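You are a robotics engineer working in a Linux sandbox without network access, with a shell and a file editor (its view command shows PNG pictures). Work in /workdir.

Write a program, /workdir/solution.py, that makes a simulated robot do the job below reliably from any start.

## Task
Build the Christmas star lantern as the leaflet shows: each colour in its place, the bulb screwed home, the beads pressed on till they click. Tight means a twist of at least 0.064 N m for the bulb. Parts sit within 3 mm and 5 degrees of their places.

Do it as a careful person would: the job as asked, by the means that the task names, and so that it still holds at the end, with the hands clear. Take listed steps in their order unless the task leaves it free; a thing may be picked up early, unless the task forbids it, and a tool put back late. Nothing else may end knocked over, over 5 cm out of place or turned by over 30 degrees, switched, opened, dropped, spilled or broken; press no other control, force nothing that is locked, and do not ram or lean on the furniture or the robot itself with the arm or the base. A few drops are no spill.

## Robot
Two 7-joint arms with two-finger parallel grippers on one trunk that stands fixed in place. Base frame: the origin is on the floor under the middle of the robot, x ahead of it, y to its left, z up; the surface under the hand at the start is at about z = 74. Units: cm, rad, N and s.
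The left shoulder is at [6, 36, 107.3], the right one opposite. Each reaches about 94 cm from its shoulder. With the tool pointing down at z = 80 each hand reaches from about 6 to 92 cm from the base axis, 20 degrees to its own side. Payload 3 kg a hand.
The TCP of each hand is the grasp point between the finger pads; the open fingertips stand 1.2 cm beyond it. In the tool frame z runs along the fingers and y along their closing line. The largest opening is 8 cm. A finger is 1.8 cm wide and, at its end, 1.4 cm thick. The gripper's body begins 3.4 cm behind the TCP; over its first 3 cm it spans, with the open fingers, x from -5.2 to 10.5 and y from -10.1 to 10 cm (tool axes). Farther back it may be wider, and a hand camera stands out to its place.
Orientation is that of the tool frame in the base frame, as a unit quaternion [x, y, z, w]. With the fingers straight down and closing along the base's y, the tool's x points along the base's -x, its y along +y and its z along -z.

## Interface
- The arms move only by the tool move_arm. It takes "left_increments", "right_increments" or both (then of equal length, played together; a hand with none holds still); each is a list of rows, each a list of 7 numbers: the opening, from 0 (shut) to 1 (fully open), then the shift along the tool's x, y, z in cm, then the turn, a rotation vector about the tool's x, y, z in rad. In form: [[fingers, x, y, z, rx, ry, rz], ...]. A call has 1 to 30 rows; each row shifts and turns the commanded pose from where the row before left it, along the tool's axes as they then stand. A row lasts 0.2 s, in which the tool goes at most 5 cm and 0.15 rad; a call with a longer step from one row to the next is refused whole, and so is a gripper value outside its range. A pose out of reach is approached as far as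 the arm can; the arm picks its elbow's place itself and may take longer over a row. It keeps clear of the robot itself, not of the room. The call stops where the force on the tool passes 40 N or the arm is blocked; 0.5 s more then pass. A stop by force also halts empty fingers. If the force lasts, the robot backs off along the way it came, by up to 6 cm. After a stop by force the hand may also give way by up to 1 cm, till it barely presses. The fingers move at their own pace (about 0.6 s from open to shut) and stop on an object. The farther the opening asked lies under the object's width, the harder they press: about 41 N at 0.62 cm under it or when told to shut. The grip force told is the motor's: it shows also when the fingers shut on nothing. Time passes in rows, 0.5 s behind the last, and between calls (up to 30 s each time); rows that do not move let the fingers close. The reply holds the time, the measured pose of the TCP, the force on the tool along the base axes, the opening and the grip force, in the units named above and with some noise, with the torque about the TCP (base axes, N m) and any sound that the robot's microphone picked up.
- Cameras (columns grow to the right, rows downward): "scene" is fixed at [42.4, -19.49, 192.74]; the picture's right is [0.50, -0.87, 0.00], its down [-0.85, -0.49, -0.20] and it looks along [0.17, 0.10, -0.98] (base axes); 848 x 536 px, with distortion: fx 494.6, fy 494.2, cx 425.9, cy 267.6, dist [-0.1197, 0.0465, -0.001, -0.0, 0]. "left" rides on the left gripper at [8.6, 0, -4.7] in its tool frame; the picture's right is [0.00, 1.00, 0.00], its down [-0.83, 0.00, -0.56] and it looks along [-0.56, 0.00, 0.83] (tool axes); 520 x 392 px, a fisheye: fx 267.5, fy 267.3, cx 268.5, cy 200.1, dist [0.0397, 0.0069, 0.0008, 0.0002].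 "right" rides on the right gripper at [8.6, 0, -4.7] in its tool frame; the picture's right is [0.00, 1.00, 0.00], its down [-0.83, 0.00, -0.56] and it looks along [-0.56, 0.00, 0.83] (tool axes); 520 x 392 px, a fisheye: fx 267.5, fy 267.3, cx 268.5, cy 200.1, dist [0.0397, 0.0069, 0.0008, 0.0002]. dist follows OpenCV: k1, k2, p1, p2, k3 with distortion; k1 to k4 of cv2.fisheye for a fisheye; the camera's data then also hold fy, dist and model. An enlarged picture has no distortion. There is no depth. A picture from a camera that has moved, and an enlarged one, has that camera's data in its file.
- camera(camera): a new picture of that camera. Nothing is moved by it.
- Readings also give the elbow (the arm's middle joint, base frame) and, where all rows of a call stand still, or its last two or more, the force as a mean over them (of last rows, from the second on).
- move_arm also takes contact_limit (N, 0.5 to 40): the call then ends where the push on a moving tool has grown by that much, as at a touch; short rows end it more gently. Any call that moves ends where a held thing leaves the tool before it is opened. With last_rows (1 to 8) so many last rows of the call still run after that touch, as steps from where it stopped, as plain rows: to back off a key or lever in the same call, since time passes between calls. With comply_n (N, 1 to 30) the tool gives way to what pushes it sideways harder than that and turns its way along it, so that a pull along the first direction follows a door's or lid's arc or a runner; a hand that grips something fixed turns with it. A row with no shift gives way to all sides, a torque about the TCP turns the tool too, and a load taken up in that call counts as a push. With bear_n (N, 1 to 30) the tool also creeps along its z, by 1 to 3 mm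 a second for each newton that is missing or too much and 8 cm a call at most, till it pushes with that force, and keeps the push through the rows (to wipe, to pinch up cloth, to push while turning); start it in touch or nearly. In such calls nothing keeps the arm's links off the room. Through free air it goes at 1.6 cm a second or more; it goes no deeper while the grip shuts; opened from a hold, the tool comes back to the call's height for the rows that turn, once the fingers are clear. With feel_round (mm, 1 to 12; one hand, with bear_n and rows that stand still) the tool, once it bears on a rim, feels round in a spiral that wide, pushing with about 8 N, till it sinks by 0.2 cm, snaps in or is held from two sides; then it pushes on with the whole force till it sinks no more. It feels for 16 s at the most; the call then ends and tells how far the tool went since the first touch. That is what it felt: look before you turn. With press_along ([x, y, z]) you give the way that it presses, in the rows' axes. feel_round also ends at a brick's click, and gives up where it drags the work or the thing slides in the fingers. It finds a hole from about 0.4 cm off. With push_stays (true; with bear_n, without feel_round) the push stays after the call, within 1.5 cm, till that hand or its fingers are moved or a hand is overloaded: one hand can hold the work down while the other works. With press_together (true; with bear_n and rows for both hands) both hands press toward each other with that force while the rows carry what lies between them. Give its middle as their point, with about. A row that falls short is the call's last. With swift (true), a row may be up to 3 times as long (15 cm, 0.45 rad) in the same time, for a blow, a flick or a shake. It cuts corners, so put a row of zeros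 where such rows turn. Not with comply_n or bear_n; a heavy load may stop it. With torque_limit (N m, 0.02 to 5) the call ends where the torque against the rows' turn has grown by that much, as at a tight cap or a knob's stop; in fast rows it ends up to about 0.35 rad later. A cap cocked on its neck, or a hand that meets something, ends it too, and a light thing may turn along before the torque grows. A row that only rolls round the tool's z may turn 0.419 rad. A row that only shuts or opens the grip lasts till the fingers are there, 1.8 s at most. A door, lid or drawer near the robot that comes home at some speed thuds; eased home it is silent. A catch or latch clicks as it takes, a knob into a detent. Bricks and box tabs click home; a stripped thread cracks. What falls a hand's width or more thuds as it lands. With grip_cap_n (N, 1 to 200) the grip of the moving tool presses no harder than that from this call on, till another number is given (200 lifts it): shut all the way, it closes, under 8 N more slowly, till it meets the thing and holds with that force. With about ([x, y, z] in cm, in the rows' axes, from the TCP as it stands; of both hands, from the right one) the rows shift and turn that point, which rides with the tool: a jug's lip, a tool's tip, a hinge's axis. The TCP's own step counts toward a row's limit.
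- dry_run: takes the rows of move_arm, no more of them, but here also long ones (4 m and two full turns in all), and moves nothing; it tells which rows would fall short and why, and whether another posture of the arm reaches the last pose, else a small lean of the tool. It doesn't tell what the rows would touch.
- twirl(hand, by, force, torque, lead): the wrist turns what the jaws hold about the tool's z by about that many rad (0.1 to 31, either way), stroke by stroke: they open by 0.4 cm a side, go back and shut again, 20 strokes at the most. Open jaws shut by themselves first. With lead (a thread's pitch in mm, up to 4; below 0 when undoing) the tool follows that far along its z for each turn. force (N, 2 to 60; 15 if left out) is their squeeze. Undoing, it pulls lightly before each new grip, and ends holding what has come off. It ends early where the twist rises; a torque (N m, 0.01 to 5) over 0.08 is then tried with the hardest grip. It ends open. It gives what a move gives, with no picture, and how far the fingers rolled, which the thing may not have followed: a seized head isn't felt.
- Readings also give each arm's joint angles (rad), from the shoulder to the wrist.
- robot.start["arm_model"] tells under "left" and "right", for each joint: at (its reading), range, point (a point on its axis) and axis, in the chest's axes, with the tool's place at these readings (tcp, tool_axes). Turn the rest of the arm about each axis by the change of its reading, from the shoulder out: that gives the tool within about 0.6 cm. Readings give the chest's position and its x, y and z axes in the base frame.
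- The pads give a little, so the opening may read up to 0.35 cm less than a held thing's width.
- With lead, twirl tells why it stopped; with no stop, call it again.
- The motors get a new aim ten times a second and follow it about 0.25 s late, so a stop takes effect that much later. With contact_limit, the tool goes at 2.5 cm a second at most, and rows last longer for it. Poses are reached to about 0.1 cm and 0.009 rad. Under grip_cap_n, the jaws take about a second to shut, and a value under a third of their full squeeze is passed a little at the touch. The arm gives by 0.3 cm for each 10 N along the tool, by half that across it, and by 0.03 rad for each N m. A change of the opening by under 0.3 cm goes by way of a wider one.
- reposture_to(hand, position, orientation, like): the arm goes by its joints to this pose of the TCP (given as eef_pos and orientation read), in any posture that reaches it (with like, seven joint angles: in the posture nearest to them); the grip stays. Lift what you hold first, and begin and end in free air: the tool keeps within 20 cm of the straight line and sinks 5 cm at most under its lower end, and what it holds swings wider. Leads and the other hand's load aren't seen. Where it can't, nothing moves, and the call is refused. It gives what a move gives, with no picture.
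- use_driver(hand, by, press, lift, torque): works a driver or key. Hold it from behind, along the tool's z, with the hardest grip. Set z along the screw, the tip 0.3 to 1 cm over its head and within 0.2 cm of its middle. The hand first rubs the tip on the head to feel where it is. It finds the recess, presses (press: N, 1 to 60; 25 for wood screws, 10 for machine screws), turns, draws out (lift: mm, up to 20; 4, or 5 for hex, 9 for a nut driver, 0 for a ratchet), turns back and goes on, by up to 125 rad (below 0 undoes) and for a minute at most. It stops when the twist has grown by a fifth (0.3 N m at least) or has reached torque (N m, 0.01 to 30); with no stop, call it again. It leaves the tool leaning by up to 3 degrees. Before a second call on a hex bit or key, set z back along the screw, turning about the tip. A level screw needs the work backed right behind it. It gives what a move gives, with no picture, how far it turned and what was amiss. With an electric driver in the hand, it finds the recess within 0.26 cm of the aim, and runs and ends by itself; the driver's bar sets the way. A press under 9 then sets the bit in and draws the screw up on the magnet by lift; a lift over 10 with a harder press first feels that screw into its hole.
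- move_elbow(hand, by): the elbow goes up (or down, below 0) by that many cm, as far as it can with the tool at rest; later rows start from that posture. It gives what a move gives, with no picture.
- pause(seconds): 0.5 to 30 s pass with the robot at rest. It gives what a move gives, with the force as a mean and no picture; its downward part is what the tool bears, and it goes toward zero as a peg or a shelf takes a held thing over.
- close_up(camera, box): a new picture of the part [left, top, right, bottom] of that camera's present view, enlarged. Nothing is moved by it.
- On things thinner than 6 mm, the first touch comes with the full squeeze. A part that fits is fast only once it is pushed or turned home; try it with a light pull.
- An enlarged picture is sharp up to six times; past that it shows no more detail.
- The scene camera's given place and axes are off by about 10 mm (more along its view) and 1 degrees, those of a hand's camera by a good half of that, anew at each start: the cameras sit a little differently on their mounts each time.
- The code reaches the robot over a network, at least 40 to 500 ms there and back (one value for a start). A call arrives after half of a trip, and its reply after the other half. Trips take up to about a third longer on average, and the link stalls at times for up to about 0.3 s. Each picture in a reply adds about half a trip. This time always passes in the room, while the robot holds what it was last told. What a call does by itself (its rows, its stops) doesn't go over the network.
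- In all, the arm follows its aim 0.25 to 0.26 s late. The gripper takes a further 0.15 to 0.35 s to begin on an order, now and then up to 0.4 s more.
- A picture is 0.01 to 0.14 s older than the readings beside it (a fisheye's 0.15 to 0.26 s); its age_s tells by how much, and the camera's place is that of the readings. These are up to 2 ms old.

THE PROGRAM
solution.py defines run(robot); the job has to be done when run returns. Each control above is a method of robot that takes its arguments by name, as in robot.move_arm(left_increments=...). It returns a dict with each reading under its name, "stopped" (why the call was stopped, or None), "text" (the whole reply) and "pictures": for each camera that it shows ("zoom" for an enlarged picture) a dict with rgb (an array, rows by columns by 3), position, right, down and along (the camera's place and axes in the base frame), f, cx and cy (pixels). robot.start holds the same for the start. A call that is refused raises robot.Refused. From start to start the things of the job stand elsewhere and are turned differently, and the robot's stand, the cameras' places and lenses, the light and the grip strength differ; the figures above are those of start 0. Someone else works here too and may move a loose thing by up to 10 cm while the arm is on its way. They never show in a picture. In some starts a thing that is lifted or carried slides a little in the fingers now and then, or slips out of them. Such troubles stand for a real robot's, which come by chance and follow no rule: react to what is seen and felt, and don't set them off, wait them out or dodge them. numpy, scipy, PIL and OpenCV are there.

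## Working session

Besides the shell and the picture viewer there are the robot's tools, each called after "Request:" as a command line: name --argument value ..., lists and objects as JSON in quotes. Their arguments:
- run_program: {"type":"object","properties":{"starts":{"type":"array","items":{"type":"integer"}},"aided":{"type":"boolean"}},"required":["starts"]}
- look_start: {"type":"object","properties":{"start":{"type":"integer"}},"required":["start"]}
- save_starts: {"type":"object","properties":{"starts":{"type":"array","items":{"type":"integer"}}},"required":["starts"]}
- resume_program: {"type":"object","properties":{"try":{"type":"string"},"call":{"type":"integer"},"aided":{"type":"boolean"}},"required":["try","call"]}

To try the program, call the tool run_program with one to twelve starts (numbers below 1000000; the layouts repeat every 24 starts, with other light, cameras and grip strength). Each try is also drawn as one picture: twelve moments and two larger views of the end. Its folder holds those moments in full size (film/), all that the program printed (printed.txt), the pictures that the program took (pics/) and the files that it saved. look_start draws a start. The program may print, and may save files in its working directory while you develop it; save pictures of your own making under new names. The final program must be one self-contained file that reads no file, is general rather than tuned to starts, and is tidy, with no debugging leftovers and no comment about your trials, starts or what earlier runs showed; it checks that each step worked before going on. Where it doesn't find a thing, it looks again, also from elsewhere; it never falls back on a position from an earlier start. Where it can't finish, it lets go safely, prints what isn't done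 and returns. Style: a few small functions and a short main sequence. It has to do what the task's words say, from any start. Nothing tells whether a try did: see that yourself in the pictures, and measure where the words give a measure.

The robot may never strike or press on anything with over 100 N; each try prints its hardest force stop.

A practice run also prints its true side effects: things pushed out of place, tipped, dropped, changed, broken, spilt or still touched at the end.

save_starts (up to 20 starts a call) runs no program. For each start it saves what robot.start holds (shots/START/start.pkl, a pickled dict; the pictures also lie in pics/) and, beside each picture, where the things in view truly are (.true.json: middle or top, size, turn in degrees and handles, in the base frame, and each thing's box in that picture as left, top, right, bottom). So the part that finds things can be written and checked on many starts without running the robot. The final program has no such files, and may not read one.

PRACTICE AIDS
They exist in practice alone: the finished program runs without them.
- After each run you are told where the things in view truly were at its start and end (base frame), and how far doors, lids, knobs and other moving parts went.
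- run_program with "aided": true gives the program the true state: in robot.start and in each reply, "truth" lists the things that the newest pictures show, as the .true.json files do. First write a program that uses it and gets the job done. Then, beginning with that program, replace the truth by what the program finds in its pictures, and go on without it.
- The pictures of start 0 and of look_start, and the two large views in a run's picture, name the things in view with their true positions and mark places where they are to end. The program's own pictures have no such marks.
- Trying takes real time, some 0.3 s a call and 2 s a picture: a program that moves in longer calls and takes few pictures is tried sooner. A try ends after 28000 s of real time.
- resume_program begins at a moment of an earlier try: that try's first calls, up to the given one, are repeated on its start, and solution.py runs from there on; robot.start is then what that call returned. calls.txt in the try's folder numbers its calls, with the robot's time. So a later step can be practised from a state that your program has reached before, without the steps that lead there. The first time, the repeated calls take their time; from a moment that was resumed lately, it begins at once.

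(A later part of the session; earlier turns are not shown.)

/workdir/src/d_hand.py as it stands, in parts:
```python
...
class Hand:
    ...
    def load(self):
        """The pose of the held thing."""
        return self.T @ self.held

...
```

```bash
cd /workdir; cat src/z_dev.py dev/main_full.py dev/main_fumble.py dev/mk.sh dev/lg.sh dev/sum.sh dev/lib.py
```

```text
# ================================================================ DEV ONLY
import pickle, time, traceback, sys, os
np.set_printoptions(precision=3, suppress=True, linewidth=200)
DEV = dict(n=0, calls=0, t=0., robot=None, log=open('log.txt', 'w'), fits=[], depth=0, b=None)


def note(*a):
    print(f"[{DEV['calls']} {DEV['t']:.0f}s]", *a, file=DEV['log'], flush=True)


class Spy:
    def __init__(self, robot):
        self._r, self.start, self.Refused = robot, robot.start, robot.Refused

    def __getattr__(self, name):
        f = getattr(self._r, name)

        def call(**k):
            r = f(**k)
            DEV['calls'] += 1
            DEV['t'] = r.get('t', DEV['t'])
            DEV['truth'] = r.get('truth')
            DEV['seen'] = r.get('truth') or DEV.get('seen')
            extra = [l for l in r['text'].split('\n') if not l.startswith(('left_', 'right_', 't:', 'chest', 'left joints', 'right joints', 'stops so far'))]
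            extra = ' '.join(extra).replace('the force on the tool changed by as much as was asked', 'TOUCH').replace("; the commanded pose now lies on the row's line, as far along as the tool got", '')
            if extra and name not in ('camera', 'close_up'):
                note('  !', name, extra[:300], [x for x in r if x not in self.start] if name == 'twirl' else '')
            return r
        return call


_fit, _any, _way = fit, fit_any_turn, fit_any_way


def _record(what, shape, guess, view, T, score, others, spread=None, pivot=None):
    name = next((k.name for k in KINDS if k.shape is shape), '?')
    DEV['n'] += 1
    fr = sys._getframe(2)
    while fr.f_code.co_name in ('<genexpr>', 'fit_near_or_far'):
        fr = fr.f_back
    who = fr.f_code.co_name
    note(f"  {what}#{DEV['n']} {who} {name} {score:.2f} at", T[:3, 3].round(2), 'moved', untwist(inv(guess) @ T))
    im = view.rgb.copy()
    for u in view.project(outline(shape, T, view, others)[:, :3]):
        cv2.circle(im, (int(round(u[0] * 8)), int(round(u[1] * 8))), 6, (0, 255, 0), -1, cv2.LINE_AA, 3)
    cv2.putText(im, f"{DEV['n']} {who} {name} {score:.2f}", (4, 16), 0, .55, (255, 255, 0), 1, cv2.LINE_AA)
    cv2.imwrite(f"fit{DEV['n']:03d}.jpg", im[..., ::-1], [1, 85])
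    pic = {k: v for k, v in view.picture.items() if k != 'rgb'}
    sh = {id(k.shape): k.name for k in KINDS}
    DEV['fits'].append(dict(n=DEV['n'], call=view.call, who=who, name=name, guess=guess, T=T, score=score, pic=pic, mount=inv(view.stated) @ view.T, spread=spread, pivot=pivot,
                            tool=view.tool, width=view.width, others=[(sh.get(id(s)), X) for s, X in others]))


def fit(shape, guess, view, spread, others=(), pivot=None, rounds=3):
    T, score = _fit(shape, guess, view, spread, others, pivot, rounds)
    if not DEV['depth']:
        _record('fit', shape, guess, view[0], T, score, others, spread, pivot)
    return T, score


def fit_any_turn(kind, place, view):
    DEV['depth'] += 1
    T, score = _any(kind, place, view)
    DEV['depth'] -= 1
    _record('any', kind.shape, pose(place), view, T, score, ())
    return T, score


def fit_any_way(kind, places, views, others):
    DEV['depth'] += 1
    t0 = time.process_time()
    T, score = _way(kind, places, views, others)
    DEV['depth'] -= 1
    for view in views:
        _record('way', kind.shape, pose(places.mean(0)), view, T, score, others, places)
    note('  tilt %.2f, %d places, %.0f s' % (tilt(T), len(places), time.process_time() - t0), truth_of(kind))
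    return T, score


_view, _move, _feel, _grip, _note = Hand.view, Hand.move, Hand.feel, Hand.grip, Table.note


def view_(self, picture):
    v = _view(self, picture)
    v.call, v.tool, v.width = DEV['calls'], self.T, self.width
    if picture.get('model') == 'fisheye':
        DEV['fits'].append(dict(who='wide', call=v.call, pic={k: x for k, x in picture.items() if k != 'rgb'}, mount=self.mount, tool=self.T, width=self.width))
    return v


def move_(self, *t, **k):
    try:
        _move(self, *t, **k)
    finally:
        note('  move', self.side[0], self.stance(t[-1]).round(2), 'err', untwist(inv(t[-1]) @ self.T), 'w', self.width)


def feel_(self, *t, **k):
    r = _feel(self, *t, **k)
    note('  feel', self.side[0], k, r, 'err', untwist(inv(t[-1]) @ self.T), 'F', self.reply[self.side + '_force'], 'w', self.width)
    return r


def grip_(self, *a, **k):
    _grip(self, *a, **k)
    note('  grip', self.side[0], a, 'w', self.width, self.reply[self.side + '_gripper_force'], 'F', self.reply[self.side + '_force'])


def note_(self, views):
    _note(self, views)
    note('  seen', ' '.join(f"{k.name[:3]}:" + ','.join(f'({p[0]:.0f} {p[1]:.0f} {s:.1f})' for p, s in v) for k, v in self.sightings.items() if v))
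    if len(views) > 1:
        im = np.zeros((*GRID.shape[:2], 3), np.uint8)
        best = np.full(GRID.shape[:2], 9.)
        for v in views:
            tv = TopView(v, self.level, self.top)
            r = cv2.remap(v.rgb, v.project(np.dstack([GRID, np.full(GRID.shape[:2], 75.2)])).astype(np.float32), None, 1)
            m = tv.seen & (tv.slant < best)
            im[m], best[m] = r[m], tv.slant[m]
        for m, c in ((self.top, (255, 255, 255)), (self.leaflet, (255, 0, 255))):
            cv2.drawContours(im, cv2.findContours(m.astype(np.uint8), cv2.RETR_LIST, cv2.CHAIN_APPROX_NONE)[0], -1, c, 1)
        for k, l in self.sightings.items():
            for p, sc in l:
                cv2.putText(im, f'{k.name[:3]}{sc:.1f}', tuple(int(c) for c in cell(p)[::-1]), 0, .4, (0, 255, 255))
        cv2.imwrite(f"survey{DEV['calls']:03d}.jpg", im[..., ::-1])


Hand.view, Hand.move, Hand.feel, Hand.grip, Table.note = view_, move_, feel_, grip_, note_


def dump_state(b):
    st = dict(table=(b.table.level, np.packbits([b.table.wood, b.table.paper, b.table.leaflet, b.table.clutter, b.table.top])),
              frame=b.frame, mounts=(b.left.mount, b.right.mount), built=[(k.name, s) for k, s in b.built],
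              sightings={k.name: list(v) for k, v in b.table.sightings.items()})
    DEV.setdefault('states', {})[DEV['calls']] = st


def finish():
    pickle.dump(dict(fits=DEV['fits'], states=DEV.get('states')), open('fits.pkl', 'wb'))


def truth_of(kind):
    return [(t['centre'], t['tilt']) for t in DEV.get('seen') or () if kind.name.endswith(t['name']) or t['name'].endswith(kind.name)]


def fumble(b, kind, seat, where, z=5.3, lean=0.):
    """Takes a part, lets it fall at where() and then installs it with the recovery."""
    note('===== fumble', kind.name)

    def take():
        b.empty_hands()
        T = b.fetch(kind, seat)
        hand, place = b.right, where(T[:3, 3])
        held, goal = b.plan(hand, kind, T, grasps(hand, kind, T), [pose(place, heading(T) + t) for t in TURNS[::3]])
        b.refuge = T
        b.pick(hand, kind, T, held)
        b.travel(hand, raised(goal, 9.3 if b.has(DOME) and norm(place - b.frame[:3, 3]) < 8 + kind.radius else z) @ inv(hand.held))
        if lean:
            yaw = heading(hand.aim @ DOWN)
            hand.move(tool_pose(hand.aim[:3, 3], yaw, lean, yaw))
        hand.grip(hand.width + 2.5)
        note('DROPPED', kind.name, place.round(1))
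    b.persist(take)
    b.shaken = True
    note('RESULT', kind.name, b.persist(b.install, kind, seat))


def run(robot):
    b = Builder(Spy(robot))
    try:
        if b.persist(b.calibrate):
            note('frame', untwist(b.frame), untwist(b.left.mount), untwist(b.right.mount))
            for kind, seat in STEPS:
                dump_state(b)
                note('=====', kind.name)
                if not b.persist(b.install, kind, seat):
                    break
        b.persist(b.withdraw)
        print('BUILT', len(b.built) - 1, 'of', len(STEPS), DEV['t'])
        if b.frame is not None:
            b.locate_frame()
    except Exception:
        note(traceback.format_exc())
        print(traceback.format_exc()[-300:])
    finish()


def run(robot):
    b = Builder(Spy(robot))
    rng = np.random.default_rng(int(100 * sum(robot.start['left_eef_pos'])) + SEED)
    try:
        if b.persist(b.calibrate):
            for kind, seat in STEPS:
                dump_state(b)
                note('=====', kind.name)
                chance, share, radius, angle, part, lean = rng.random(6)
                if chance < CHANCE.get(kind.name, .2):
                    def where(start):
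                        if share < .65 and kind is not BULB:
                            return apply(b.frame, polar(15 * radius ** .6, angle * 2 * PI))
                        return start + (b.frame[:3, 3] - start) * (.1 + .5 * part)
                    fumble(b, kind, seat, where, lean=-.7 * (kind.waist > 0 and (lean < .5 or share >= .65 or kind is BULB)))
                    if len(b.built) < 2 or b.built[-1][1] is not seat:
                        break
                elif not b.persist(b.install, kind, seat):
                    break
        b.persist(b.withdraw)
        print('BUILT', len(b.built) - 1, 'of', len(STEPS), DEV['t'])
        b.locate_frame()
    except Exception:
        note(traceback.format_exc())
        print(traceback.format_exc()[-300:])
    finish()


SEED, CHANCE = 1, dict(bulb=1., reflector=0., dome=.6, hoop=.6, bead=.6)
#!/bin/bash
cd /workdir && cat src/[a-z]_*.py ${1:-/tmp/main.py} > solution.py && cd /tmp && python3 -c "exec(open('/workdir/solution.py').read())" && wc -l /workdir/solution.py
#!/bin/bash
# cleaned log
grep -v ' seen ' /workdir/runs/$1/log.txt | sed 's/stops so far: [0-9]*, the hardest at [0-9]* N//; s/  */ /g; s/stopped in row/row/; s/(right hand)//; s/; the commanded pose.*one//' | grep -v '! [a-z_]* *$' | cut -c1-${W:-160}
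#!/bin/bash
for s in "$@"; do echo == $s; W=230 /workdir/dev/lg.sh $s | grep -E 'fumble|DROPPED|RESULT|TROUBLE|tilt|twist|Error|way#|left the tool' | awk '!/way#/ || (c++%2==0)' | sed 's/ moved.*//; s/[0-9]* places, //' | cut -c1-${C:-130}; done
import pickle,json,time,glob,sys,os
for _f in sorted(glob.glob('/workdir/src/[a-y]_*.py')): exec(compile(open(_f).read(),_f,'exec'))
np.set_printoptions(precision=3,suppress=True,linewidth=170)
def fingers0(T,w):
    s=Shape()
    for sg in(1,-1): s.solid(np.r_[box((-1.1,1.1),(sg*(w/2-.1),sg*(w/2+1.7)),(1.4,)),box((-1.5,1.5),(sg*(w/2-.1),sg*(w/2+3.5)),(-3.6,))])
    s.solid(box((-3,3),(-11,11),(-3.2,-9))); return [(s,T)]
def draw(view,things,others=(),im=None,col=(0,255,0)):
    im=view.rgb.copy() if im is None else im
    for sh,T in things:
        r=outline(sh,T,view,others)
        for u in view.project(r[:,:3]): cv2.circle(im,(int(round(u[0]*8)),int(round(u[1]*8))),6,col,-1,cv2.LINE_AA,3)
    return im
def mont(ims,cols,path='/tmp/m.png',size=None):
    if size: ims=[cv2.resize(i,None,fx=size/max(i.shape),fy=size/max(i.shape),interpolation=cv2.INTER_AREA) for i in ims]
    h=max(i.shape[0] for i in ims);w=max(i.shape[1] for i in ims)
    ims=[np.pad(i,((0,h-i.shape[0]),(0,w-i.shape[1]),(0,0))) for i in ims]
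    while len(ims)%cols: ims.append(np.zeros_like(ims[0]))
    cv2.imwrite(path,np.vstack([np.hstack(ims[i:i+cols]) for i in range(0,len(ims),cols)])[...,::-1])
def truth(s):
    return json.load(open(f'/workdir/shots/{s}/pics/000_scene.true.json'))['things']+json.load(open(f'/workdir/shots/{s}/pics/000_left.true.json'))['things']+json.load(open(f'/workdir/shots/{s}/pics/000_right.true.json'))['things']
def table_pic(tb,views):
    im=np.zeros((*GRID.shape[:2],3),np.uint8); best=np.full(GRID.shape[:2],9.)
    for v in views:
        tv=TopView(v,tb.level,tb.top); r=cv2.remap(v.rgb,v.project(np.dstack([GRID,np.full(GRID.shape[:2],75.2)])).astype(np.float32),None,1)
        m=tv.seen&(tv.slant<best); im[m]=r[m]; best[m]=tv.slant[m]
    for m,c in((tb.top,(255,255,255)),(tb.leaflet,(255,0,255)),(tb.clutter&tb.top,(0,90,255))):
        cv2.drawContours(im,cv2.findContours(m.astype(np.uint8),cv2.RETR_LIST,cv2.CHAIN_APPROX_NONE)[0],-1,c,1)
    for k,l in tb.sightings.items():
        for p,sc in l: cv2.putText(im,f'{k.name[:3]}{sc:.1f}',tuple(int(c) for c in cell(p)[::-1]),0,.4,(0,255,255))
    return im
if os.path.exists('/tmp/m.png'): os.remove('/tmp/m.png')
KN={k.name:k for k in KINDS}
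class Run:
    def __init__(s,d):
        s.d=d=glob.glob(f'/workdir/runs/{d}')[0]; x=pickle.load(open(d+'/fits.pkl','rb')); s.fits=x['fits']; s.states=x['states']
        calls=[int(l.split()[0]) for l in open(d+'/calls.txt') if l.split()[-1] in('camera','close_up')]
        files=sorted((f for f in glob.glob(d+'/pics/*.png') if not os.path.basename(f).startswith('000')),key=lambda f:int(os.path.basename(f).split('_')[0]))
        s.files=dict(zip(calls,files))
    def rgb(s,call): return cv2.imread(s.files[call])[...,::-1].copy()
    def fit(s,n): return next(f for f in s.fits if f.get('n')==n)
    def jpg(s,n): return cv2.imread(f'{s.d}/fit{n:03d}.jpg')[...,::-1].copy()
    def view(s,f):
        h=Hand.__new__(Hand); h.width=f['width']; h.mount=f['mount']; pic=dict(f['pic'],rgb=s.rgb(f['call'])); h.camera=inv(f['tool'])@stated_pose(pic)
        return h.view(pic)
    def others(s,f): return [(KN[n].shape,T) for n,T in f['others']]
```

```bash
cd /workdir; dev/lg.sh 017_start109 | grep -n "out of reach" | head -3; W=220 dev/lg.sh 017_start109 | grep -B25 -A8 -m1 "out of reach"
```

```text
461:[509 1270s] ! move_arm right hand out of reach, approached as far as the arm can: row 4 (row 4: joint 1 at its end (1 is at the shoulder); short by 0.5 cm and 0
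462:[511 1273s] ! move_arm right hand out of reach, approached as far as the arm can: row 1 (row 1: joint 1 at its end (1 is at the shoulder); short by 2.8 cm and 0
463:[513 1275s] ! move_arm right hand out of reach, approached as far as the arm can: row 1 (row 1: joint 1 at its end (1 is at the shoulder); short by 2.8 cm and 0
[488 1222s] fit#123 carry green fan pane 0.82 at [ 77.31 -15.4 78.56] moved [-0.13 -0.086 0.088 0.006 0.016 0.091]
[488 1222s] fit#124 check_frame frame 0.64 at [ 71.14 -20.06 74.05] moved [ 0.145 -0.026 0.002 -0. 0. 0.001]
[489 1224s] move r [ 77.3 -15.43 79.96 0.03 -0.01 1.25] err [-0.231 -0.153 0.134 -0.001 -0.003 -0.001] w 1.18
[490 1226s] feel r {} False err [-0.267 -0.026 -0.005 -0. 0. -0.001] F [-0.3, -0.6, -0.3] w 1.18
[491 1227s] move r [ 77.23 -15.61 79.45 0.03 -0.01 1.25] err [-0.261 -0.012 0.096 -0. 0. -0.001] w 1.18
[492 1228s] move r [ 77.21 -15.66 79.52 0.03 -0.01 1.25] err [-0.318 0.015 0.086 -0. 0. -0.001] w 1.18
[495 1232s] move r [ 77.22 -15.72 79.53 0.03 -0.01 1.25] err [ 0.003 0.005 -0.021 -0. 0. -0.001] w 1.18
[495 1232s] off [-0.442 -0.176 1.973 0. 0. 0.001]
[496 1237s] feel r {'step': 0.1} False err [-0.102 -0.011 -0.068 -0.002 -0.004 -0.001] F [0.6, 1.8, 0.2] w 1.18
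[496 1237s] off [-0.143 -0.118 0.042 0.004 -0.002 0.001]
[496 1237s] off [-0.143 -0.118 0.042 0.004 -0.002 0.001]
[497 1238s] grip r (2.1799999999999997,) w 2.2 0.2 F [0.5, 0.0, -0.3]
[498 1240s] move r [ 77.38 -15.6 82.05 0.03 -0.01 1.25] err [-0.068 -0.002 -0.099 -0.002 -0.004 -0.001] w 2.2
[499 1240s] fit#125 check_frame frame 0.65 at [ 71.12 -20.09 74.05] moved [-0.018 -0.028 0.001 0. 0. -0. ]
[499 1240s] fit#126 sits green fan pane 0.83 at [ 77.42 -15.63 74.63] moved [-0.021 -0.087 -0.041 0.005 -0.004 0.012]
[499 1240s] fit#127 sits green fan pane 0.83 at [ 77.42 -15.64 74.64] moved [-0.035 -0.095 -0.025 0.008 -0.004 0.016]
[499 1240s] sits green fan pane 0.83 [-0.021 -0.087 -0.041 0.005 -0.004 0.012]
[499 1240s] ===== blue fan pane
[500 1244s] move r [72.08 -4.97 97.93 0. 0. 0.44] err [ 0.072 -0.069 -0.098 0.001 -0.004 0.002] w 2.2
[502 1244s] any#128 inspect blue fan pane 0.81 at [82.12 0.15 74.04] moved [-0.083 0.547 0.007 0. -0. -0.793]
[503 1256s] move r [82.12 0.15 81.58 0.17 -0.36 3.58] err [-0.142 0.078 -0.062 -0.002 0.002 0.002] w 2.97
[504 1256s] fit#129 pick blue fan pane 0.79 at [82.05 0.08 74.03] moved [ 0.003 -0.092 -0.01 -0. -0. -0.003]
[505 1258s] move r [82.05 0.08 78.97 0.17 -0.36 3.58] err [ 0.028 -0.064 -0.056 -0.001 0.002 -0.001] w 2.97
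[506 1260s] feel r {'step': 0.3} False err [-0.025 0.041 -0.143 -0.001 0.002 -0.001] F [0.0, -0.1, -0.8] w 2.97
[507 1261s] grip r (0, 200) w 1.15 43.3 F [-0.3, -0.4, 0.0]
[509 1270s] ! move_arm right hand out of reach, approached as far as the arm can: row 4 (row 4: joint 1 at its end (1 is at the shoulder); short by 0.5 cm and 0.017 rad) 
[511 1273s] ! move_arm right hand out of reach, approached as far as the arm can: row 1 (row 1: joint 1 at its end (1 is at the shoulder); short by 2.8 cm and 0.087 rad) 
[513 1275s] ! move_arm right hand out of reach, approached as far as the arm can: row 1 (row 1: joint 1 at its end (1 is at the shoulder); short by 2.8 cm and 0.087 rad) 
[514 1276s] move r [ 62.87 -74.01 79.39 0.03 0.4 -0.08] err [ 2.095 4.961 -6.542 -0.01 -0.054 -0.248] w 1.15
[514 1276s] TROUBLE the right arm did not get there: out of reach
[515 1278s] ! move_arm right hand out of reach, approached as far as the arm can: row 2 (row 2: joint 1 at its end (1 is at the shoulder); short by 2.0 cm and 0.087 rad) 
[517 1280s] ! move_arm right hand out of reach, approached as far as the arm can: row 1 (row 1: joint 1 at its end (1 is at the shoulder); short by 2.7 cm and 0.087 rad) 
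[519 1282s] ! move_arm right hand out of reach, approached as far as the arm can: row 1 (row 1: joint 1 at its end (1 is at the shoulder); short by 2.0 cm and 0.052 rad) 
[520 1284s] move r [ 62.87 -74.01 79.39 0.03 0.4 -0.08] err [ 1.968 4.571 -5.684 -0.002 -0.052 -0.215] w 1.15
```

```bash
cd /workdir; python3 - <<'E'
import pickle,glob,numpy as np
np.set_printoptions(precision=3,suppress=True,linewidth=170)
s=pickle.load(open(glob.glob('shots/*/start.pkl')[0],'rb'))
print(s.keys())
for side in('left','right'):
    m=s['arm_model'][side]
    print(side)
    for k,v in m.items():
        if k=='joints':
            for j in v: print('  ',j)
        else: print(k,v)
E
W=260 dev/lg.sh 017_start109 | sed -n '440,445p;461,464p'; grep -n "call 50[7-9]\|^ *50[7-9] \|^ *51[0-4] " runs/017_start109/calls.txt; ls runs/017_start109 | grep -v '^fit' | head -30
```

```text
dict_keys(['stopped', 'text', 't', 'left_eef_pos', 'left_orientation', 'left_force', 'left_wrist_torque', 'left_gripper_width', 'left_gripper_force', 'left_joint angles', 'left_elbow', 'right_eef_pos', 'right_orientation', 'right_force', 'right_wrist_torque', 'right_gripper_width', 'right_gripper_force', 'right_joint angles', 'right_elbow', 'chest position', 'chest axes', 'pictures', 'arm_model'])
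left
at [0.02827, -0.14259, 0.06144, 2.19301, 0.00977, 1.09101, 0.08412]
range [[-2.86234, 2.86234], [-1.72788, 1.72788], [-2.86234, 2.86234], [0.10472, 3.03687], [-2.86234, 2.86234], [-0.57596, 3.12414], [-3.64774, 2.07694]]
point [[6.0, 36.0, 0.0], [6.0, 36.0, 0.0], [1.51, 36.13, 31.28], [9.64, 35.39, 32.45], [47.37, 32.11, 22.04], [47.37, 32.11, 22.04], [56.14, 31.36, 11.34]]
axis [[0.0, 0.0, -1.0], [0.0283, 0.9996, 0.0], [0.1421, -0.004, -0.9898], [0.0891, 0.996, 0.0087], [-0.8839, 0.075, 0.4616], [0.0846, 0.9964, 0.0], [0.0, 0.0, 1.0]]
slides [False, False, False, False, False, False, False]
tcp [56.14, 31.36, 1.34]
tool_axes [[-1.0, 0.0005, 0.0], [0.0005, 1.0, 0.0], [0.0, 0.0, -1.0]]
right
at [0.27367, 0.1878, 0.09303, 2.03121, -0.02199, 0.92363, 0.37909]
range [[-2.86234, 2.86234], [-1.72788, 1.72788], [-2.86234, 2.86234], [0.10472, 3.03687], [-2.86234, 2.86234], [-0.57596, 3.12414], [-3.64774, 2.07694]]
point [[6.0, -36.0, 0.0], [6.0, -36.0, 0.0], [11.68, -34.41, 31.04], [19.24, -31.49, 29.51], [52.4, -18.5, 12.94], [52.4, -18.5, 12.94], [60.57, -15.26, 2.23]]
axis [[0.0, 0.0, 1.0], [-0.2702, 0.9628, 0.0], [0.1797, 0.0504, 0.9824], [-0.357, 0.9339, 0.0174], [0.7413, 0.2946, -0.603], [-0.3694, 0.9293, -0.0002], [-0.0001, -0.0002, -1.0]]
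slides [False, False, False, False, False, False, False]
tcp [60.57, -15.26, -7.77]
tool_axes [[-1.0, 0.0007, 0.0001], [0.0007, 1.0, -0.0002], [-0.0001, -0.0002, -1.0]]
[491 1227s] move r [ 77.23 -15.61 79.45 0.03 -0.01 1.25] err [-0.261 -0.012 0.096 -0. 0. -0.001] w 1.18
[492 1228s] move r [ 77.21 -15.66 79.52 0.03 -0.01 1.25] err [-0.318 0.015 0.086 -0. 0. -0.001] w 1.18
[495 1232s] move r [ 77.22 -15.72 79.53 0.03 -0.01 1.25] err [ 0.003 0.005 -0.021 -0. 0. -0.001] w 1.18
[495 1232s] off [-0.442 -0.176 1.973 0. 0. 0.001]
[496 1237s] feel r {'step': 0.1} False err [-0.102 -0.011 -0.068 -0.002 -0.004 -0.001] F [0.6, 1.8, 0.2] w 1.18
[496 1237s] off [-0.143 -0.118 0.042 0.004 -0.002 0.001]
[509 1270s] ! move_arm right hand out of reach, approached as far as the arm can: row 4 (row 4: joint 1 at its end (1 is at the shoulder); short by 0.5 cm and 0.017 rad) 
[511 1273s] ! move_arm right hand out of reach, approached as far as the arm can: row 1 (row 1: joint 1 at its end (1 is at the shoulder); short by 2.8 cm and 0.087 rad) 
[513 1275s] ! move_arm right hand out of reach, approached as far as the arm can: row 1 (row 1: joint 1 at its end (1 is at the shoulder); short by 2.8 cm and 0.087 rad) 
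[514 1276s] move r [ 62.87 -74.01 79.39 0.03 0.4 -0.08] err [ 2.095 4.961 -6.542 -0.01 -0.054 -0.248] w 1.15
507:507 1261.4 s move_arm
508:508 1268.5 s move_arm
509:509 1270.2 s move_arm
510:510 1271.6 s pause
511:511 1272.6 s move_arm
512:512 1274.0 s pause
513:513 1274.9 s move_arm
514:514 1276.3 s pause
calls.txt
film
film.png
log.txt
pics
printed.txt
solution.py
survey022.jpg
survey132.jpg
survey301.jpg
```

```bash
cd /workdir; grep -h "out of reach" runs/*/log.txt | grep -o "(row [0-9]*: [^;]*" | sed 's/(row [0-9]*: //' | sort | uniq -c | sort -rn | head; grep -c "out of reach" runs/*/log.txt | grep -v ":0"
```

```text
     30 joint 1 at its end (1 is at the shoulder)
      5 joint 5 at its end (1 is at the shoulder)
      3 the arm is stretched
      3 joint 6 at its end (1 is at the shoulder)
      1 joint 2, 5 at its end (1 is at the shoulder)
runs/011_start22/log.txt:1
runs/013_start104/log.txt:11
runs/016_start107/log.txt:3
runs/017_start109/log.txt:40
```

```bash
cd /workdir; for r in 011_start22 013_start104 016_start107; do echo == $r; W=250 dev/lg.sh $r | grep -B2 -A1 "out of reach" | cut -c1-250 | head -24; done
```

```text
== 011_start22
[109 267s] ===== blue fan pane
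[110 272s] move r [ 44. -56. 108.09 0. 0. -0.48] err [-1.006 -0.216 0.17 0.003 0.005 -0.022] w 2.17
[110 272s] TROUBLE the right arm did not get there: out of reach
[110 272s] ===== yellow fan pane
== 013_start104
[80 214s] feel r {'force': 3.0, 'step': 0.08} True err [-1.715 0.062 -1.623 0.001 0.004 0.001] F [-0.1, -0.2, 0.9] w 2.99
[80 214s] GEOM 3 0 0.75 True height 2.88 model 4.67 tilt 0.75 [-0.1, -0.2, 0.9] [0.07, 0.14, 0.02]
[81 215s] ! move_arm right hand out of reach, approached as far as the arm can: row 5 (row 5: joint 6 at its end (1 is at the shoulder); short by 1.1 cm and 0.0 rad) 
[83 217s] ! move_arm right hand out of reach, approached as far as the arm can: row 1 (row 1: joint 6 at its end (1 is at the shoulder); short by 0.6 cm and 0.0 rad) 
[85 220s] move r [ 74. -55. 82.14 -0.24 -0.87 -0.27] err [-0.147 0.016 0.05 0.001 0.006 0.001] w 2.99
[86 225s] ! move_arm right hand out of reach, approached as far as the arm can: row 22 (row 22: joint 6 at its end (1 is at the shoulder); short by 0.3 cm and 0.0 rad) 
[88 236s] ! move_arm row 22 : TOUCH 
--
[96 270s] feel r {'force': 3.0, 'step': 0.08} True err [ 0.823 -0.033 -0.453 0. -0.002 -0.001] F [-0.2, 0.4, 0.3] w 3.01
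[96 270s] GEOM 3 3.1 0.9 True height 1.45 model 1.96 tilt 0.90 [-0.2, 0.4, 0.3] [0.02, -0.04, 0.0]
[97 272s] ! move_arm right hand out of reach, approached as far as the arm can: row 5 (row 5: joint 5 at its end (1 is at the shoulder); short by 1.6 cm and 0.0 rad) 
[99 274s] ! move_arm right hand out of reach, approached as far as the arm can: row 1 (row 1: joint 5 at its end (1 is at the shoulder); short by 2.3 cm and 0.0 rad) 
[101 276s] ! move_arm right hand out of reach, approached as far as the arm can: row 1 (row 1: joint 2, 5 at its end (1 is at the shoulder); short by 1.4 cm and 0.017 rad) 
[102 277s] move r [ 74. -55. 79.12 -0.3 -1.06 2.87] err [ 3.389 -0.052 -1.683 0.01 -0.018 -0.004] w 3.0
[102 277s] GEOM 1.1 the right arm did not get there: out of reach
[103 278s] ! move_arm right hand out of reach, approached as far as the arm can: row 3 (row 3: joint 5 at its end (1 is at the shoulder); short by 0.6 cm and 0.035 rad) 
[105 280s] ! move_arm right hand out of reach, approached as far as the arm can: row 1 (row 1: joint 5 at its end (1 is at the shoulder); short by 4.0 cm and 0.07 rad) 
[107 282s] ! move_arm right hand out of reach, approached as far as the arm can: row 1 (row 1: joint 5 at its end (1 is at the shoulder); short by 3.8 cm and 0.07 rad) 
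[108 284s] move r [ 74. -55. 80.12 -0.35 -1.25 2.87] err [ 7.615 0.045 -1.972 0.003 -0.157 0.001] w 3.0
[108 284s] GEOM 1.3 the right arm did not get there: out of reach
== 016_start107
[158 374s] grip r (0, 16) w 2.66 13.3 F [-0.2, -0.3, 0.8]
[159 377s] move r [64.46 -2.2 82.39 0.01 0. 0.87] err [-0.029 -0.103 -0.144 -0.005 -0.004 -0.002] w 2.66
[160 379s] ! move_arm right hand out of reach, approached as far as the arm can: row 6 (row 6: the arm is stretched; short by 0.1 cm and 0.052 rad) 
[160 379s] move r [64.46 -2.2 82.39 -0.54 0.45 0.87] err [ 0.239 -0.003 0.067 -0.003 -0.062 -0.002] w 2.66
[161 380s] grip r (5.16,) w 5.14 0.1 F [0.4, -0.4, -0.7]
[161 380s] DROPPED bulb [64.5 -2.1 74. ]
[164 384s] ! move_arm right hand out of reach, approached as far as the arm can: row 1 (row 1: the arm is stretched; short by 0.5 cm and 0.052 rad) 
[166 386s] ! move_arm right hand out of reach, approached as far as the arm can: row 1 (row 1: the arm is stretched; short by 0.5 cm and 0.035 rad) 
[167 387s] move r [64.46 -2.2 86.89 -0.54 0.45 0.87] err [ 0.4 0.091 0.281 0.003 -0.041 -0.007] w 5.14
```

View /workdir/runs/017_start109/film.png

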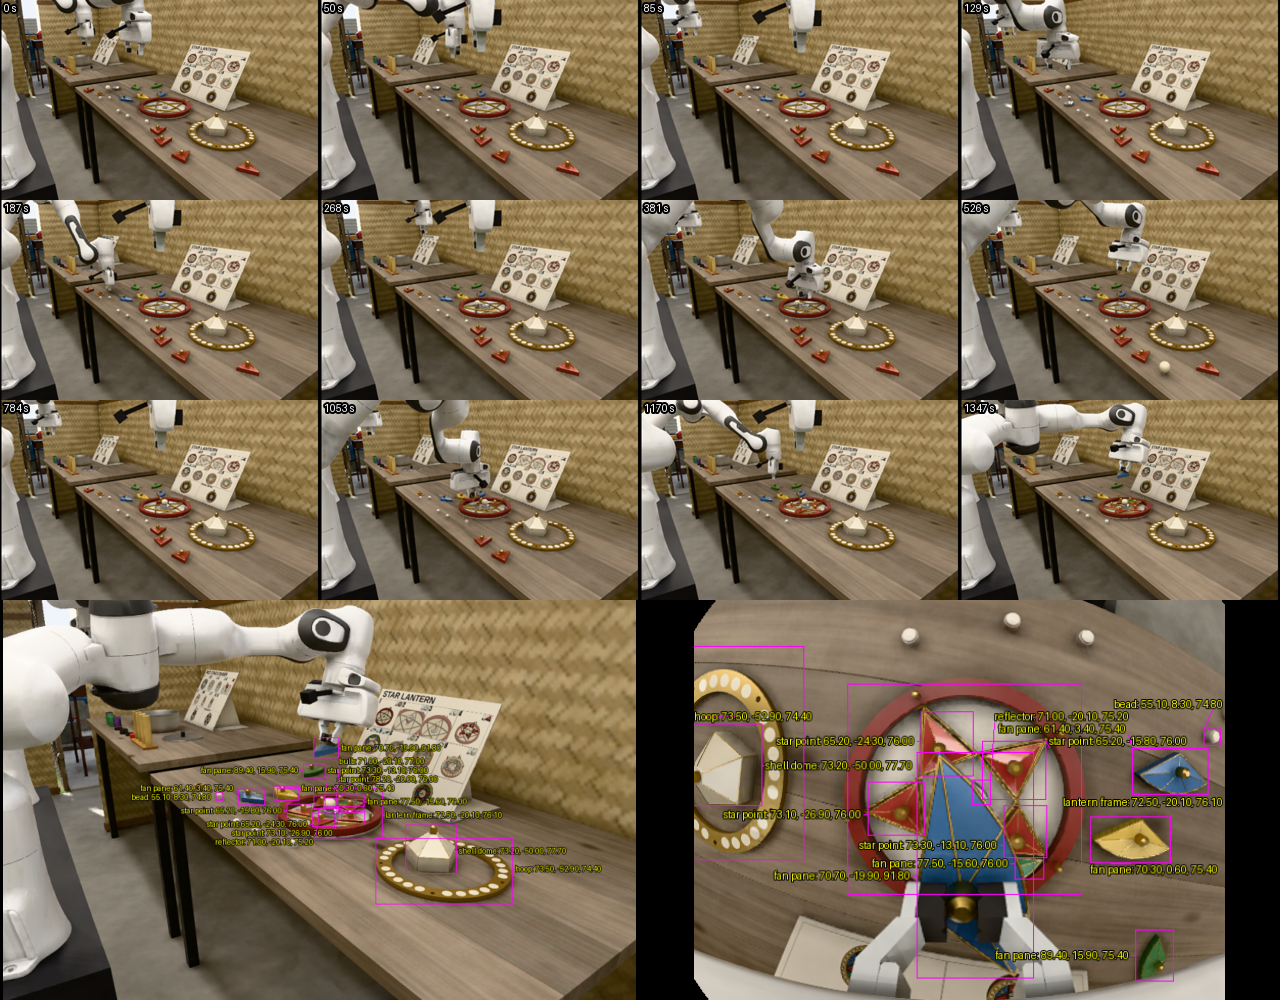

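```bash
cd /workdir; cat > solution.py <<'E'
import numpy as np
def show(tag, r):
    print(tag, r['t'], r['right_eef_pos'], r['right_joint angles'], r['right_elbow'], r['right_gripper_width'], r.get('stopped'))
    print('   ', [l for l in r['text'].split('\n') if not l.startswith(('left', 'right_', 't:', 'chest'))])
def run(robot):
    r = robot.start
    show('start', r)
    print(r['left_joint angles'])
    r = robot.move_elbow(hand='right', by=30); show('elbow', r)
    try:
        p = list(r['right_eef_pos']); p[2] = 108
        r = robot.reposture_to(hand='right', position=p, orientation=r['right_orientation'], like=[-.5, .2, 0, 2, 0, 1, 0]); show('repost', r)
    except robot.Refused as e:
        print('refused', e)
E
```

```text
(no output)
```

Request:
resume_program --try "017_start109" --call 510

```text
start 109: the program ran to its end; ended at 1215 s after 2 calls; force stops 0; side effects: none; picture: runs/018_start109/film.png
truly, at the start (base frame, cm): lantern frame middle [72.6, -20.0, 76.1], turned -90.0 degrees; star point middle [56.3, -38.3, 75.4], turned -90.0 degrees; fan pane middle [76.6, 20.0, 75.4], turned -108.0 degrees; star point middle [52.9, -46.2, 75.4], turned -97.0 degrees; fan pane middle [61.4, 3.4, 75.4], turned -79.0 degrees; star point middle [52.6, -57.1, 75.4], turned -80.0 degrees; fan pane middle [70.3, 0.6, 75.4], turned -85.0 degrees; star point middle [62.9, -73.7, 75.4], turned -178.0 degrees; fan pane middle [82.2, -0.1, 75.4], turned -136.0 degrees; star point middle [51.0, 29.6, 75.4], turned -86.0 degrees; fan pane middle [89.4, 15.9, 75.4], turned -159.0 degrees; shell dome middle [73.2, -50.0, 77.7], turned -77.0 degrees; reflector middle [66.1, 24.1, 74.7], turned 15.0 degrees; hoop middle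 [73.5, -52.9, 74.4], turned -91.0 degrees; bulb middle [59.6, 21.9, 76.0], turned 171.0 degrees; bead middle [55.1, 8.3, 74.8], turned -167.0 degrees
truly, at the end (base frame, cm): lantern frame middle [63.9, -26.1, 76.9], turned -149.0 degrees; star point middle [56.3, -38.3, 75.4], turned -90.0 degrees; fan pane middle [60.3, 15.1, 75.4], turned -107.0 degrees; star point middle [52.9, -46.2, 75.4], turned -97.0 degrees; fan pane middle [61.4, 3.4, 75.4], turned -79.0 degrees; star point middle [52.6, -57.1, 75.4], turned -80.0 degrees; fan pane middle [70.3, 0.6, 75.4], turned -85.0 degrees; star point middle [62.9, -73.7, 75.4], turned -178.0 degrees; fan pane middle [82.6, -1.1, 75.4], turned -137.0 degrees; star point middle [54.6, -2.9, 75.4], turned -117.0 degrees; fan pane middle [89.4, 15.9, 75.4], turned -159.0 degrees; shell dome middle [73.2, -50.0, 77.7], turned -77.0 degrees; reflector middle [63.1, -24.8, 76.2], turned -77.0 degrees; hoop middle [73.5, -52.9, 74.4], turned -91.0 degrees; bulb middle [61.8, -21.4, 77.7], turned 125.0 degrees; bead middle [55.1, 8.3, 74.8], turned -167.0 degrees
start 1208.3 [54.93, -72.62, 81.35] [-2.857, -1.3, 1.923, 1.573, 0.944, 1.45, -0.878] [38.23, -34.67, 112.97] 0.0 None
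    []
[-0.579, -0.702, 0.11, 2.677, 0.091, 1.155, -0.105]
elbow 1209.3 [54.92, -72.62, 81.35] [-2.857, -1.3, 1.923, 1.573, 0.944, 1.45, -0.878] [38.23, -34.67, 112.97] 0.0 None
    ['right hand out of reach, approached as far as the arm can: row 1']
repost 1214.6 [54.93, -72.6, 108.05] [-0.34, 0.449, -0.318, 1.41, -0.047, 1.649, -0.421] [24.69, -45.41, 132.39] 0.0 None
    []
```

```bash
cd /workdir; W=230 dev/lg.sh 017_start109 | grep -B6 -A26 -m1 "twirl" | cut -c1-230; for r in runs/016_start10*; do W=230 dev/lg.sh $(basename $r) | grep -E "twirl|twist"; done
```

```text
[218 560s] move r [ 70.9 -19.89 79.47 -0.01 0.02 0.54] err [-0.135 -0.173 -0.052 -0.002 -0.002 -0.003] w 2.64
[218 560s] off [ 0.015 0.019 1.607 0.001 -0.003 0.003]
[219 563s] ! move_arm row 9 : TOUCH 
[219 563s] feel r {'step': 0.1} True err [ 0.045 -0.102 -1.048 -0.002 -0.002 -0.003] F [0.4, -0.2, 0.5] w 2.63
[219 563s] off [-0.086 0.157 0.907 0.001 -0.003 0.003]
[219 563s] off [-0.086 0.157 0.907 0.001 -0.003 0.003]
[220 630s] ! twirl fingers rolled: 18.151 strokes: 7 ['left_mean force', 'right_mean force', 'fingers rolled', 'strokes']
[221 653s] ! twirl fingers rolled: 0.384 strokes: 2 stopped: the twist at the wrist rose to the torque asked for ['left_mean force', 'right_mean force', 'fingers rolled', 'strokes']
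[222 654s] move r [ 71.03 -20.14 78.06 -0.01 0.02 0.54] err [-0.002 -0.014 -0.07 -0.002 0.001 0.002] w 4.12
[228 663s] grip r (0, 16) w 2.64 12.7 F [-0.1, -0.6, -0.3]
[234 676s] twist 0.03599999999999999 0.0020000000000000005 [-0.2, -1.8, 4.0]
[235 678s] grip r (3.96,) w 3.96 0.0 F [0.7, -0.3, -0.5]
[236 680s] move r [ 71.03 -20.14 78.06 -0.01 0.02 0.54] err [-0.012 0.017 0.08 0.002 -0.001 0.002] w 3.96
[242 688s] grip r (0, 16) w 2.66 12.6 F [-2.3, -0.5, 0.5]
[248 702s] twist 0.012 0.004000000000000001 [1.0, -2.4, 5.8]
[249 703s] grip r (3.96,) w 3.97 0.1 F [-0.1, 0.1, -0.3]
[250 706s] move r [ 71.03 -20.14 78.06 -0.01 0.02 0.54] err [-0.049 0.099 0.029 0.001 0.002 0.006] w 3.97
[256 714s] grip r (0, 16) w 2.64 12.8 F [-0.2, -0.4, -0.1]
[262 727s] twist 0.10400000000000001 0.004 [-0.2, 0.3, 5.3]
[263 729s] grip r (3.64,) w 3.61 0.0 F [0.5, -0.1, -0.1]
[264 730s] move r [ 71.03 -20.14 82.12 -0.01 0.02 -0.18] err [0.097 0.034 0.051 0.003 0.001 0.002] w 3.61
[265 730s] fit#58 check_frame frame 0.74 at [ 70.94 -20.14 74.04] moved [-0.12 -0.127 0. -0. -0. -0.015]
[265 730s] fit#59 sits bulb 0.84 at [ 70.96 -20.15 75.04] moved [ 0.022 -0.007 0.001 0.002 0.003 -0. ]
[265 730s] fit#60 sits bulb 0.86 at [ 71.05 -20.17 75.04] moved [ 0.108 -0.023 -0.001 -0.003 -0.029 -0. ]
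[265 730s] sits bulb 0.84 [ 0.022 -0.007 0.001 0.002 0.003 -0. ]
[265 730s] RESULT bulb True
[265 730s] ===== star point
[265 730s] ===== fumble star point
[266 735s] move r [ 57.19 -69.7 95.93 0. 0. -0.58] err [-0.204 0.183 -0.088 0.003 0.003 -0.002] w 3.61
[268 735s] any#61 inspect star point 0.89 at [ 62.92 -72.5 74.03] moved [ 0.32 -0.1 -0.003 0. 0. -1.529]
[269 742s] move r [ 62.92 -72.5 81.43 0. 0. -0.31] err [ 0.175 -0.076 0.158 -0. -0.002 0.003] w 2.96
[270 742s] fit#62 pick star point 0.84 at [ 62.91 -72.54 74.03] moved [ 0.043 -0.015 0.007 0. -0. 0.001]
[273 747s] move r [ 62.91 -72.54 78.83 0. 0. -0.31] err [-0.075 0.007 -0.035 -0. -0.002 -0.006] w 2.96
```

```bash
cd /workdir; ls runs/015_start100 | grep -v '^fit'; grep -n "def run" -A70 runs/015_start100/solution.py | tail -75; W=200 dev/lg.sh 015_start100 | grep -A60 -m1 twirl | grep -v " move r\| fit#" | cut -c1-200
```

```text
calls.txt
film
film.png
log.txt
pics
printed.txt
solution.py
survey014.jpg
1463:def run(robot):
1464-    b = Builder(Spy(robot))
1465-    x, y = [t['centre'][:2] for t in robot.start['truth'] if t['name'] == 'lantern frame'][0]
1466-    try:
1467-        b.survey()
1468-        b.persist(b.calibrate)
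1469-        bulb(b, 'strip' if x == 63.7 else 'limit')
1470-    except Exception:
1471-        note(traceback.format_exc())
1472-        print(traceback.format_exc()[-300:])
1473-    finish()
[39 160s] ! twirl fingers rolled: 18.326 strokes: 7 ['left_mean force', 'right_mean force', 'fingers rolled', 'strokes']
[41 161s] BULB twirl hand -111.7 z 77.97 bulb -97.0 77.0 frame -92.0 tq -0.01 [0.01] [0.8, 0.9, 0.7] 4.18
[42 183s] ! twirl fingers rolled: 0.209 strokes: 2 stopped: the twist at the wrist rose to the torque asked for ['left_mean force', 'right_mean force', 'fingers rolled', 'strokes']
[44 184s] BULB twirl hand 49.8 z 78.02 bulb -116.0 77.0 frame -92.0 tq 0.03 [0.0] [0.0, -0.3, 0.3] 4.14
[45 185s] grip r (4.2,) w 4.14 0.0 F [0.1, -0.1, 0.6]
[47 188s] grip r (0, 20) w 2.63 18.2 F [0.2, 0.0, -0.3]
[49 193s] ! move_arm row 8 : the torque grew by the amount asked 
[54 197s] BULB 20 0.1 q0 0.09 True hand 30.6 z 78.03 bulb -122.0 77.0 frame -92.0 tq 0.04 [0.04, 0.03, 0.04, 0.02] [0.5, -0.3, 0.6] 2.63
[55 199s] grip r (4.2,) w 4.25 0.0 F [0.3, 0.0, -0.9]
[57 202s] grip r (0, 20) w 2.64 17.5 F [-0.4, 0.1, 0.1]
[59 204s] ! move_arm row 3 : the torque grew by the amount asked 
[64 208s] BULB 20 0.13 q0 -0.02 True hand 38.1 z 78.04 bulb -123.0 77.0 frame -92.0 tq -0.08 [0.03, -0.01, -0.03, 0.01] [-0.2, -0.1, -0.6] 2.64
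[65 210s] grip r (4.2,) w 4.24 0.1 F [-0.6, -0.7, -0.5]
[67 213s] grip r (0, 20) w 2.65 18.4 F [0.1, 0.2, 0.8]
[69 215s] ! move_arm row 3 : the torque grew by the amount asked 
[74 219s] BULB 20 0.2 q0 -0.03 True hand 37.8 z 78.02 bulb -122.0 77.0 frame -92.0 tq -0.07 [-0.07, -0.05, -0.06, -0.09] [0.3, -0.1, 0.3] 2.65
[75 220s] grip r (4.2,) w 4.17 0.1 F [-0.6, 0.1, 0.3]
[77 223s] grip r (0, 200) w 2.6 38.2 F [-0.9, 0.2, -0.3]
[84 232s] ! move_arm row 3 : the torque grew by the amount asked 
[89 236s] BULB 200 0.2 q0 -0.07 True hand 37.1 z 77.98 bulb -123.0 77.0 frame -92.0 tq 0.0 [0.04, 0.01, 0.04, 0.03] [-0.7, 0.2, -0.4] 2.6
[90 237s] grip r (4.2,) w 4.23 0.0 F [-0.1, -0.4, 0.0]
[92 240s] grip r (0, 200) w 2.63 38.0 F [-0.7, 1.5, 0.2]
[98 247s] ! move_arm row 3 : the torque grew by the amount asked 
[103 251s] BULB 200 0.3 q0 -0.02 True hand 37.5 z 77.97 bulb -122.0 77.0 frame -92.0 tq -0.02 [-0.14, -0.03, -0.07, -0.02] [-1.1, -0.6, -0.4] 2.63
[104 253s] grip r (4.2,) w 4.2 0.0 F [0.4, 0.4, 0.2]
[106 256s] grip r (0, 200) w 2.63 37.9 F [0.2, -0.3, -0.4]
[108 258s] ! move_arm row 4 : the torque grew by the amount asked 
[113 262s] BULB 200 0.4 q0 0.01 True hand 37.2 z 77.98 bulb -122.0 77.0 frame -92.0 tq 0.0 [0.02, -0.02, 0.0, 0.03] [1.0, 0.6, 0.1] 2.63
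[114 264s] grip r (4.2,) w 4.25 0.0 F [-0.7, -0.4, 0.1]
[116 267s] grip r (0, 200) w 2.64 38.2 F [0.0, 1.2, -0.5]
[123 284s] BULB 200 0.55 q0 0.04 False hand 5.1 z 77.90 bulb -136.0 77.0 frame -105.0 tq 0.5 [0.49, 0.46, 0.51, 0.46] [-1.2, -1.1, 4.6] 2.56
[124 287s] grip r (4.2,) w 4.19 0.0 F [0.6, 0.3, -0.5]
[126 290s] grip r (0, 200) w 2.62 38.1 F [0.4, -0.5, 0.0]
[138 309s] BULB 200 0.7 q0 -0.01 False hand 4.2 z 77.92 bulb -135.0 77.0 frame -105.0 tq 0.1 [-0.03, -0.01, 0.01, 0.06] [-4.4, -1.9, 19.8] 2.62
[139 311s] grip r (4.2,) w 4.22 0.0 F [0.0, 0.1, 0.1]
[143 317s] grip r (0, 200) w 2.6 38.0 F [1.5, 0.0, -0.6]
[155 337s] BULB 200 1.0 q0 -0.01 False hand 4.8 z 77.64 bulb -136.0 77.0 frame -105.0 tq 0.57 [0.55, 0.55, 0.48, 0.39] [2.7, -0.8, 14.9] 2.6
[156 340s] grip r (3.6,) w 3.63 0.0 F [0.1, -0.6, 0.3]
```

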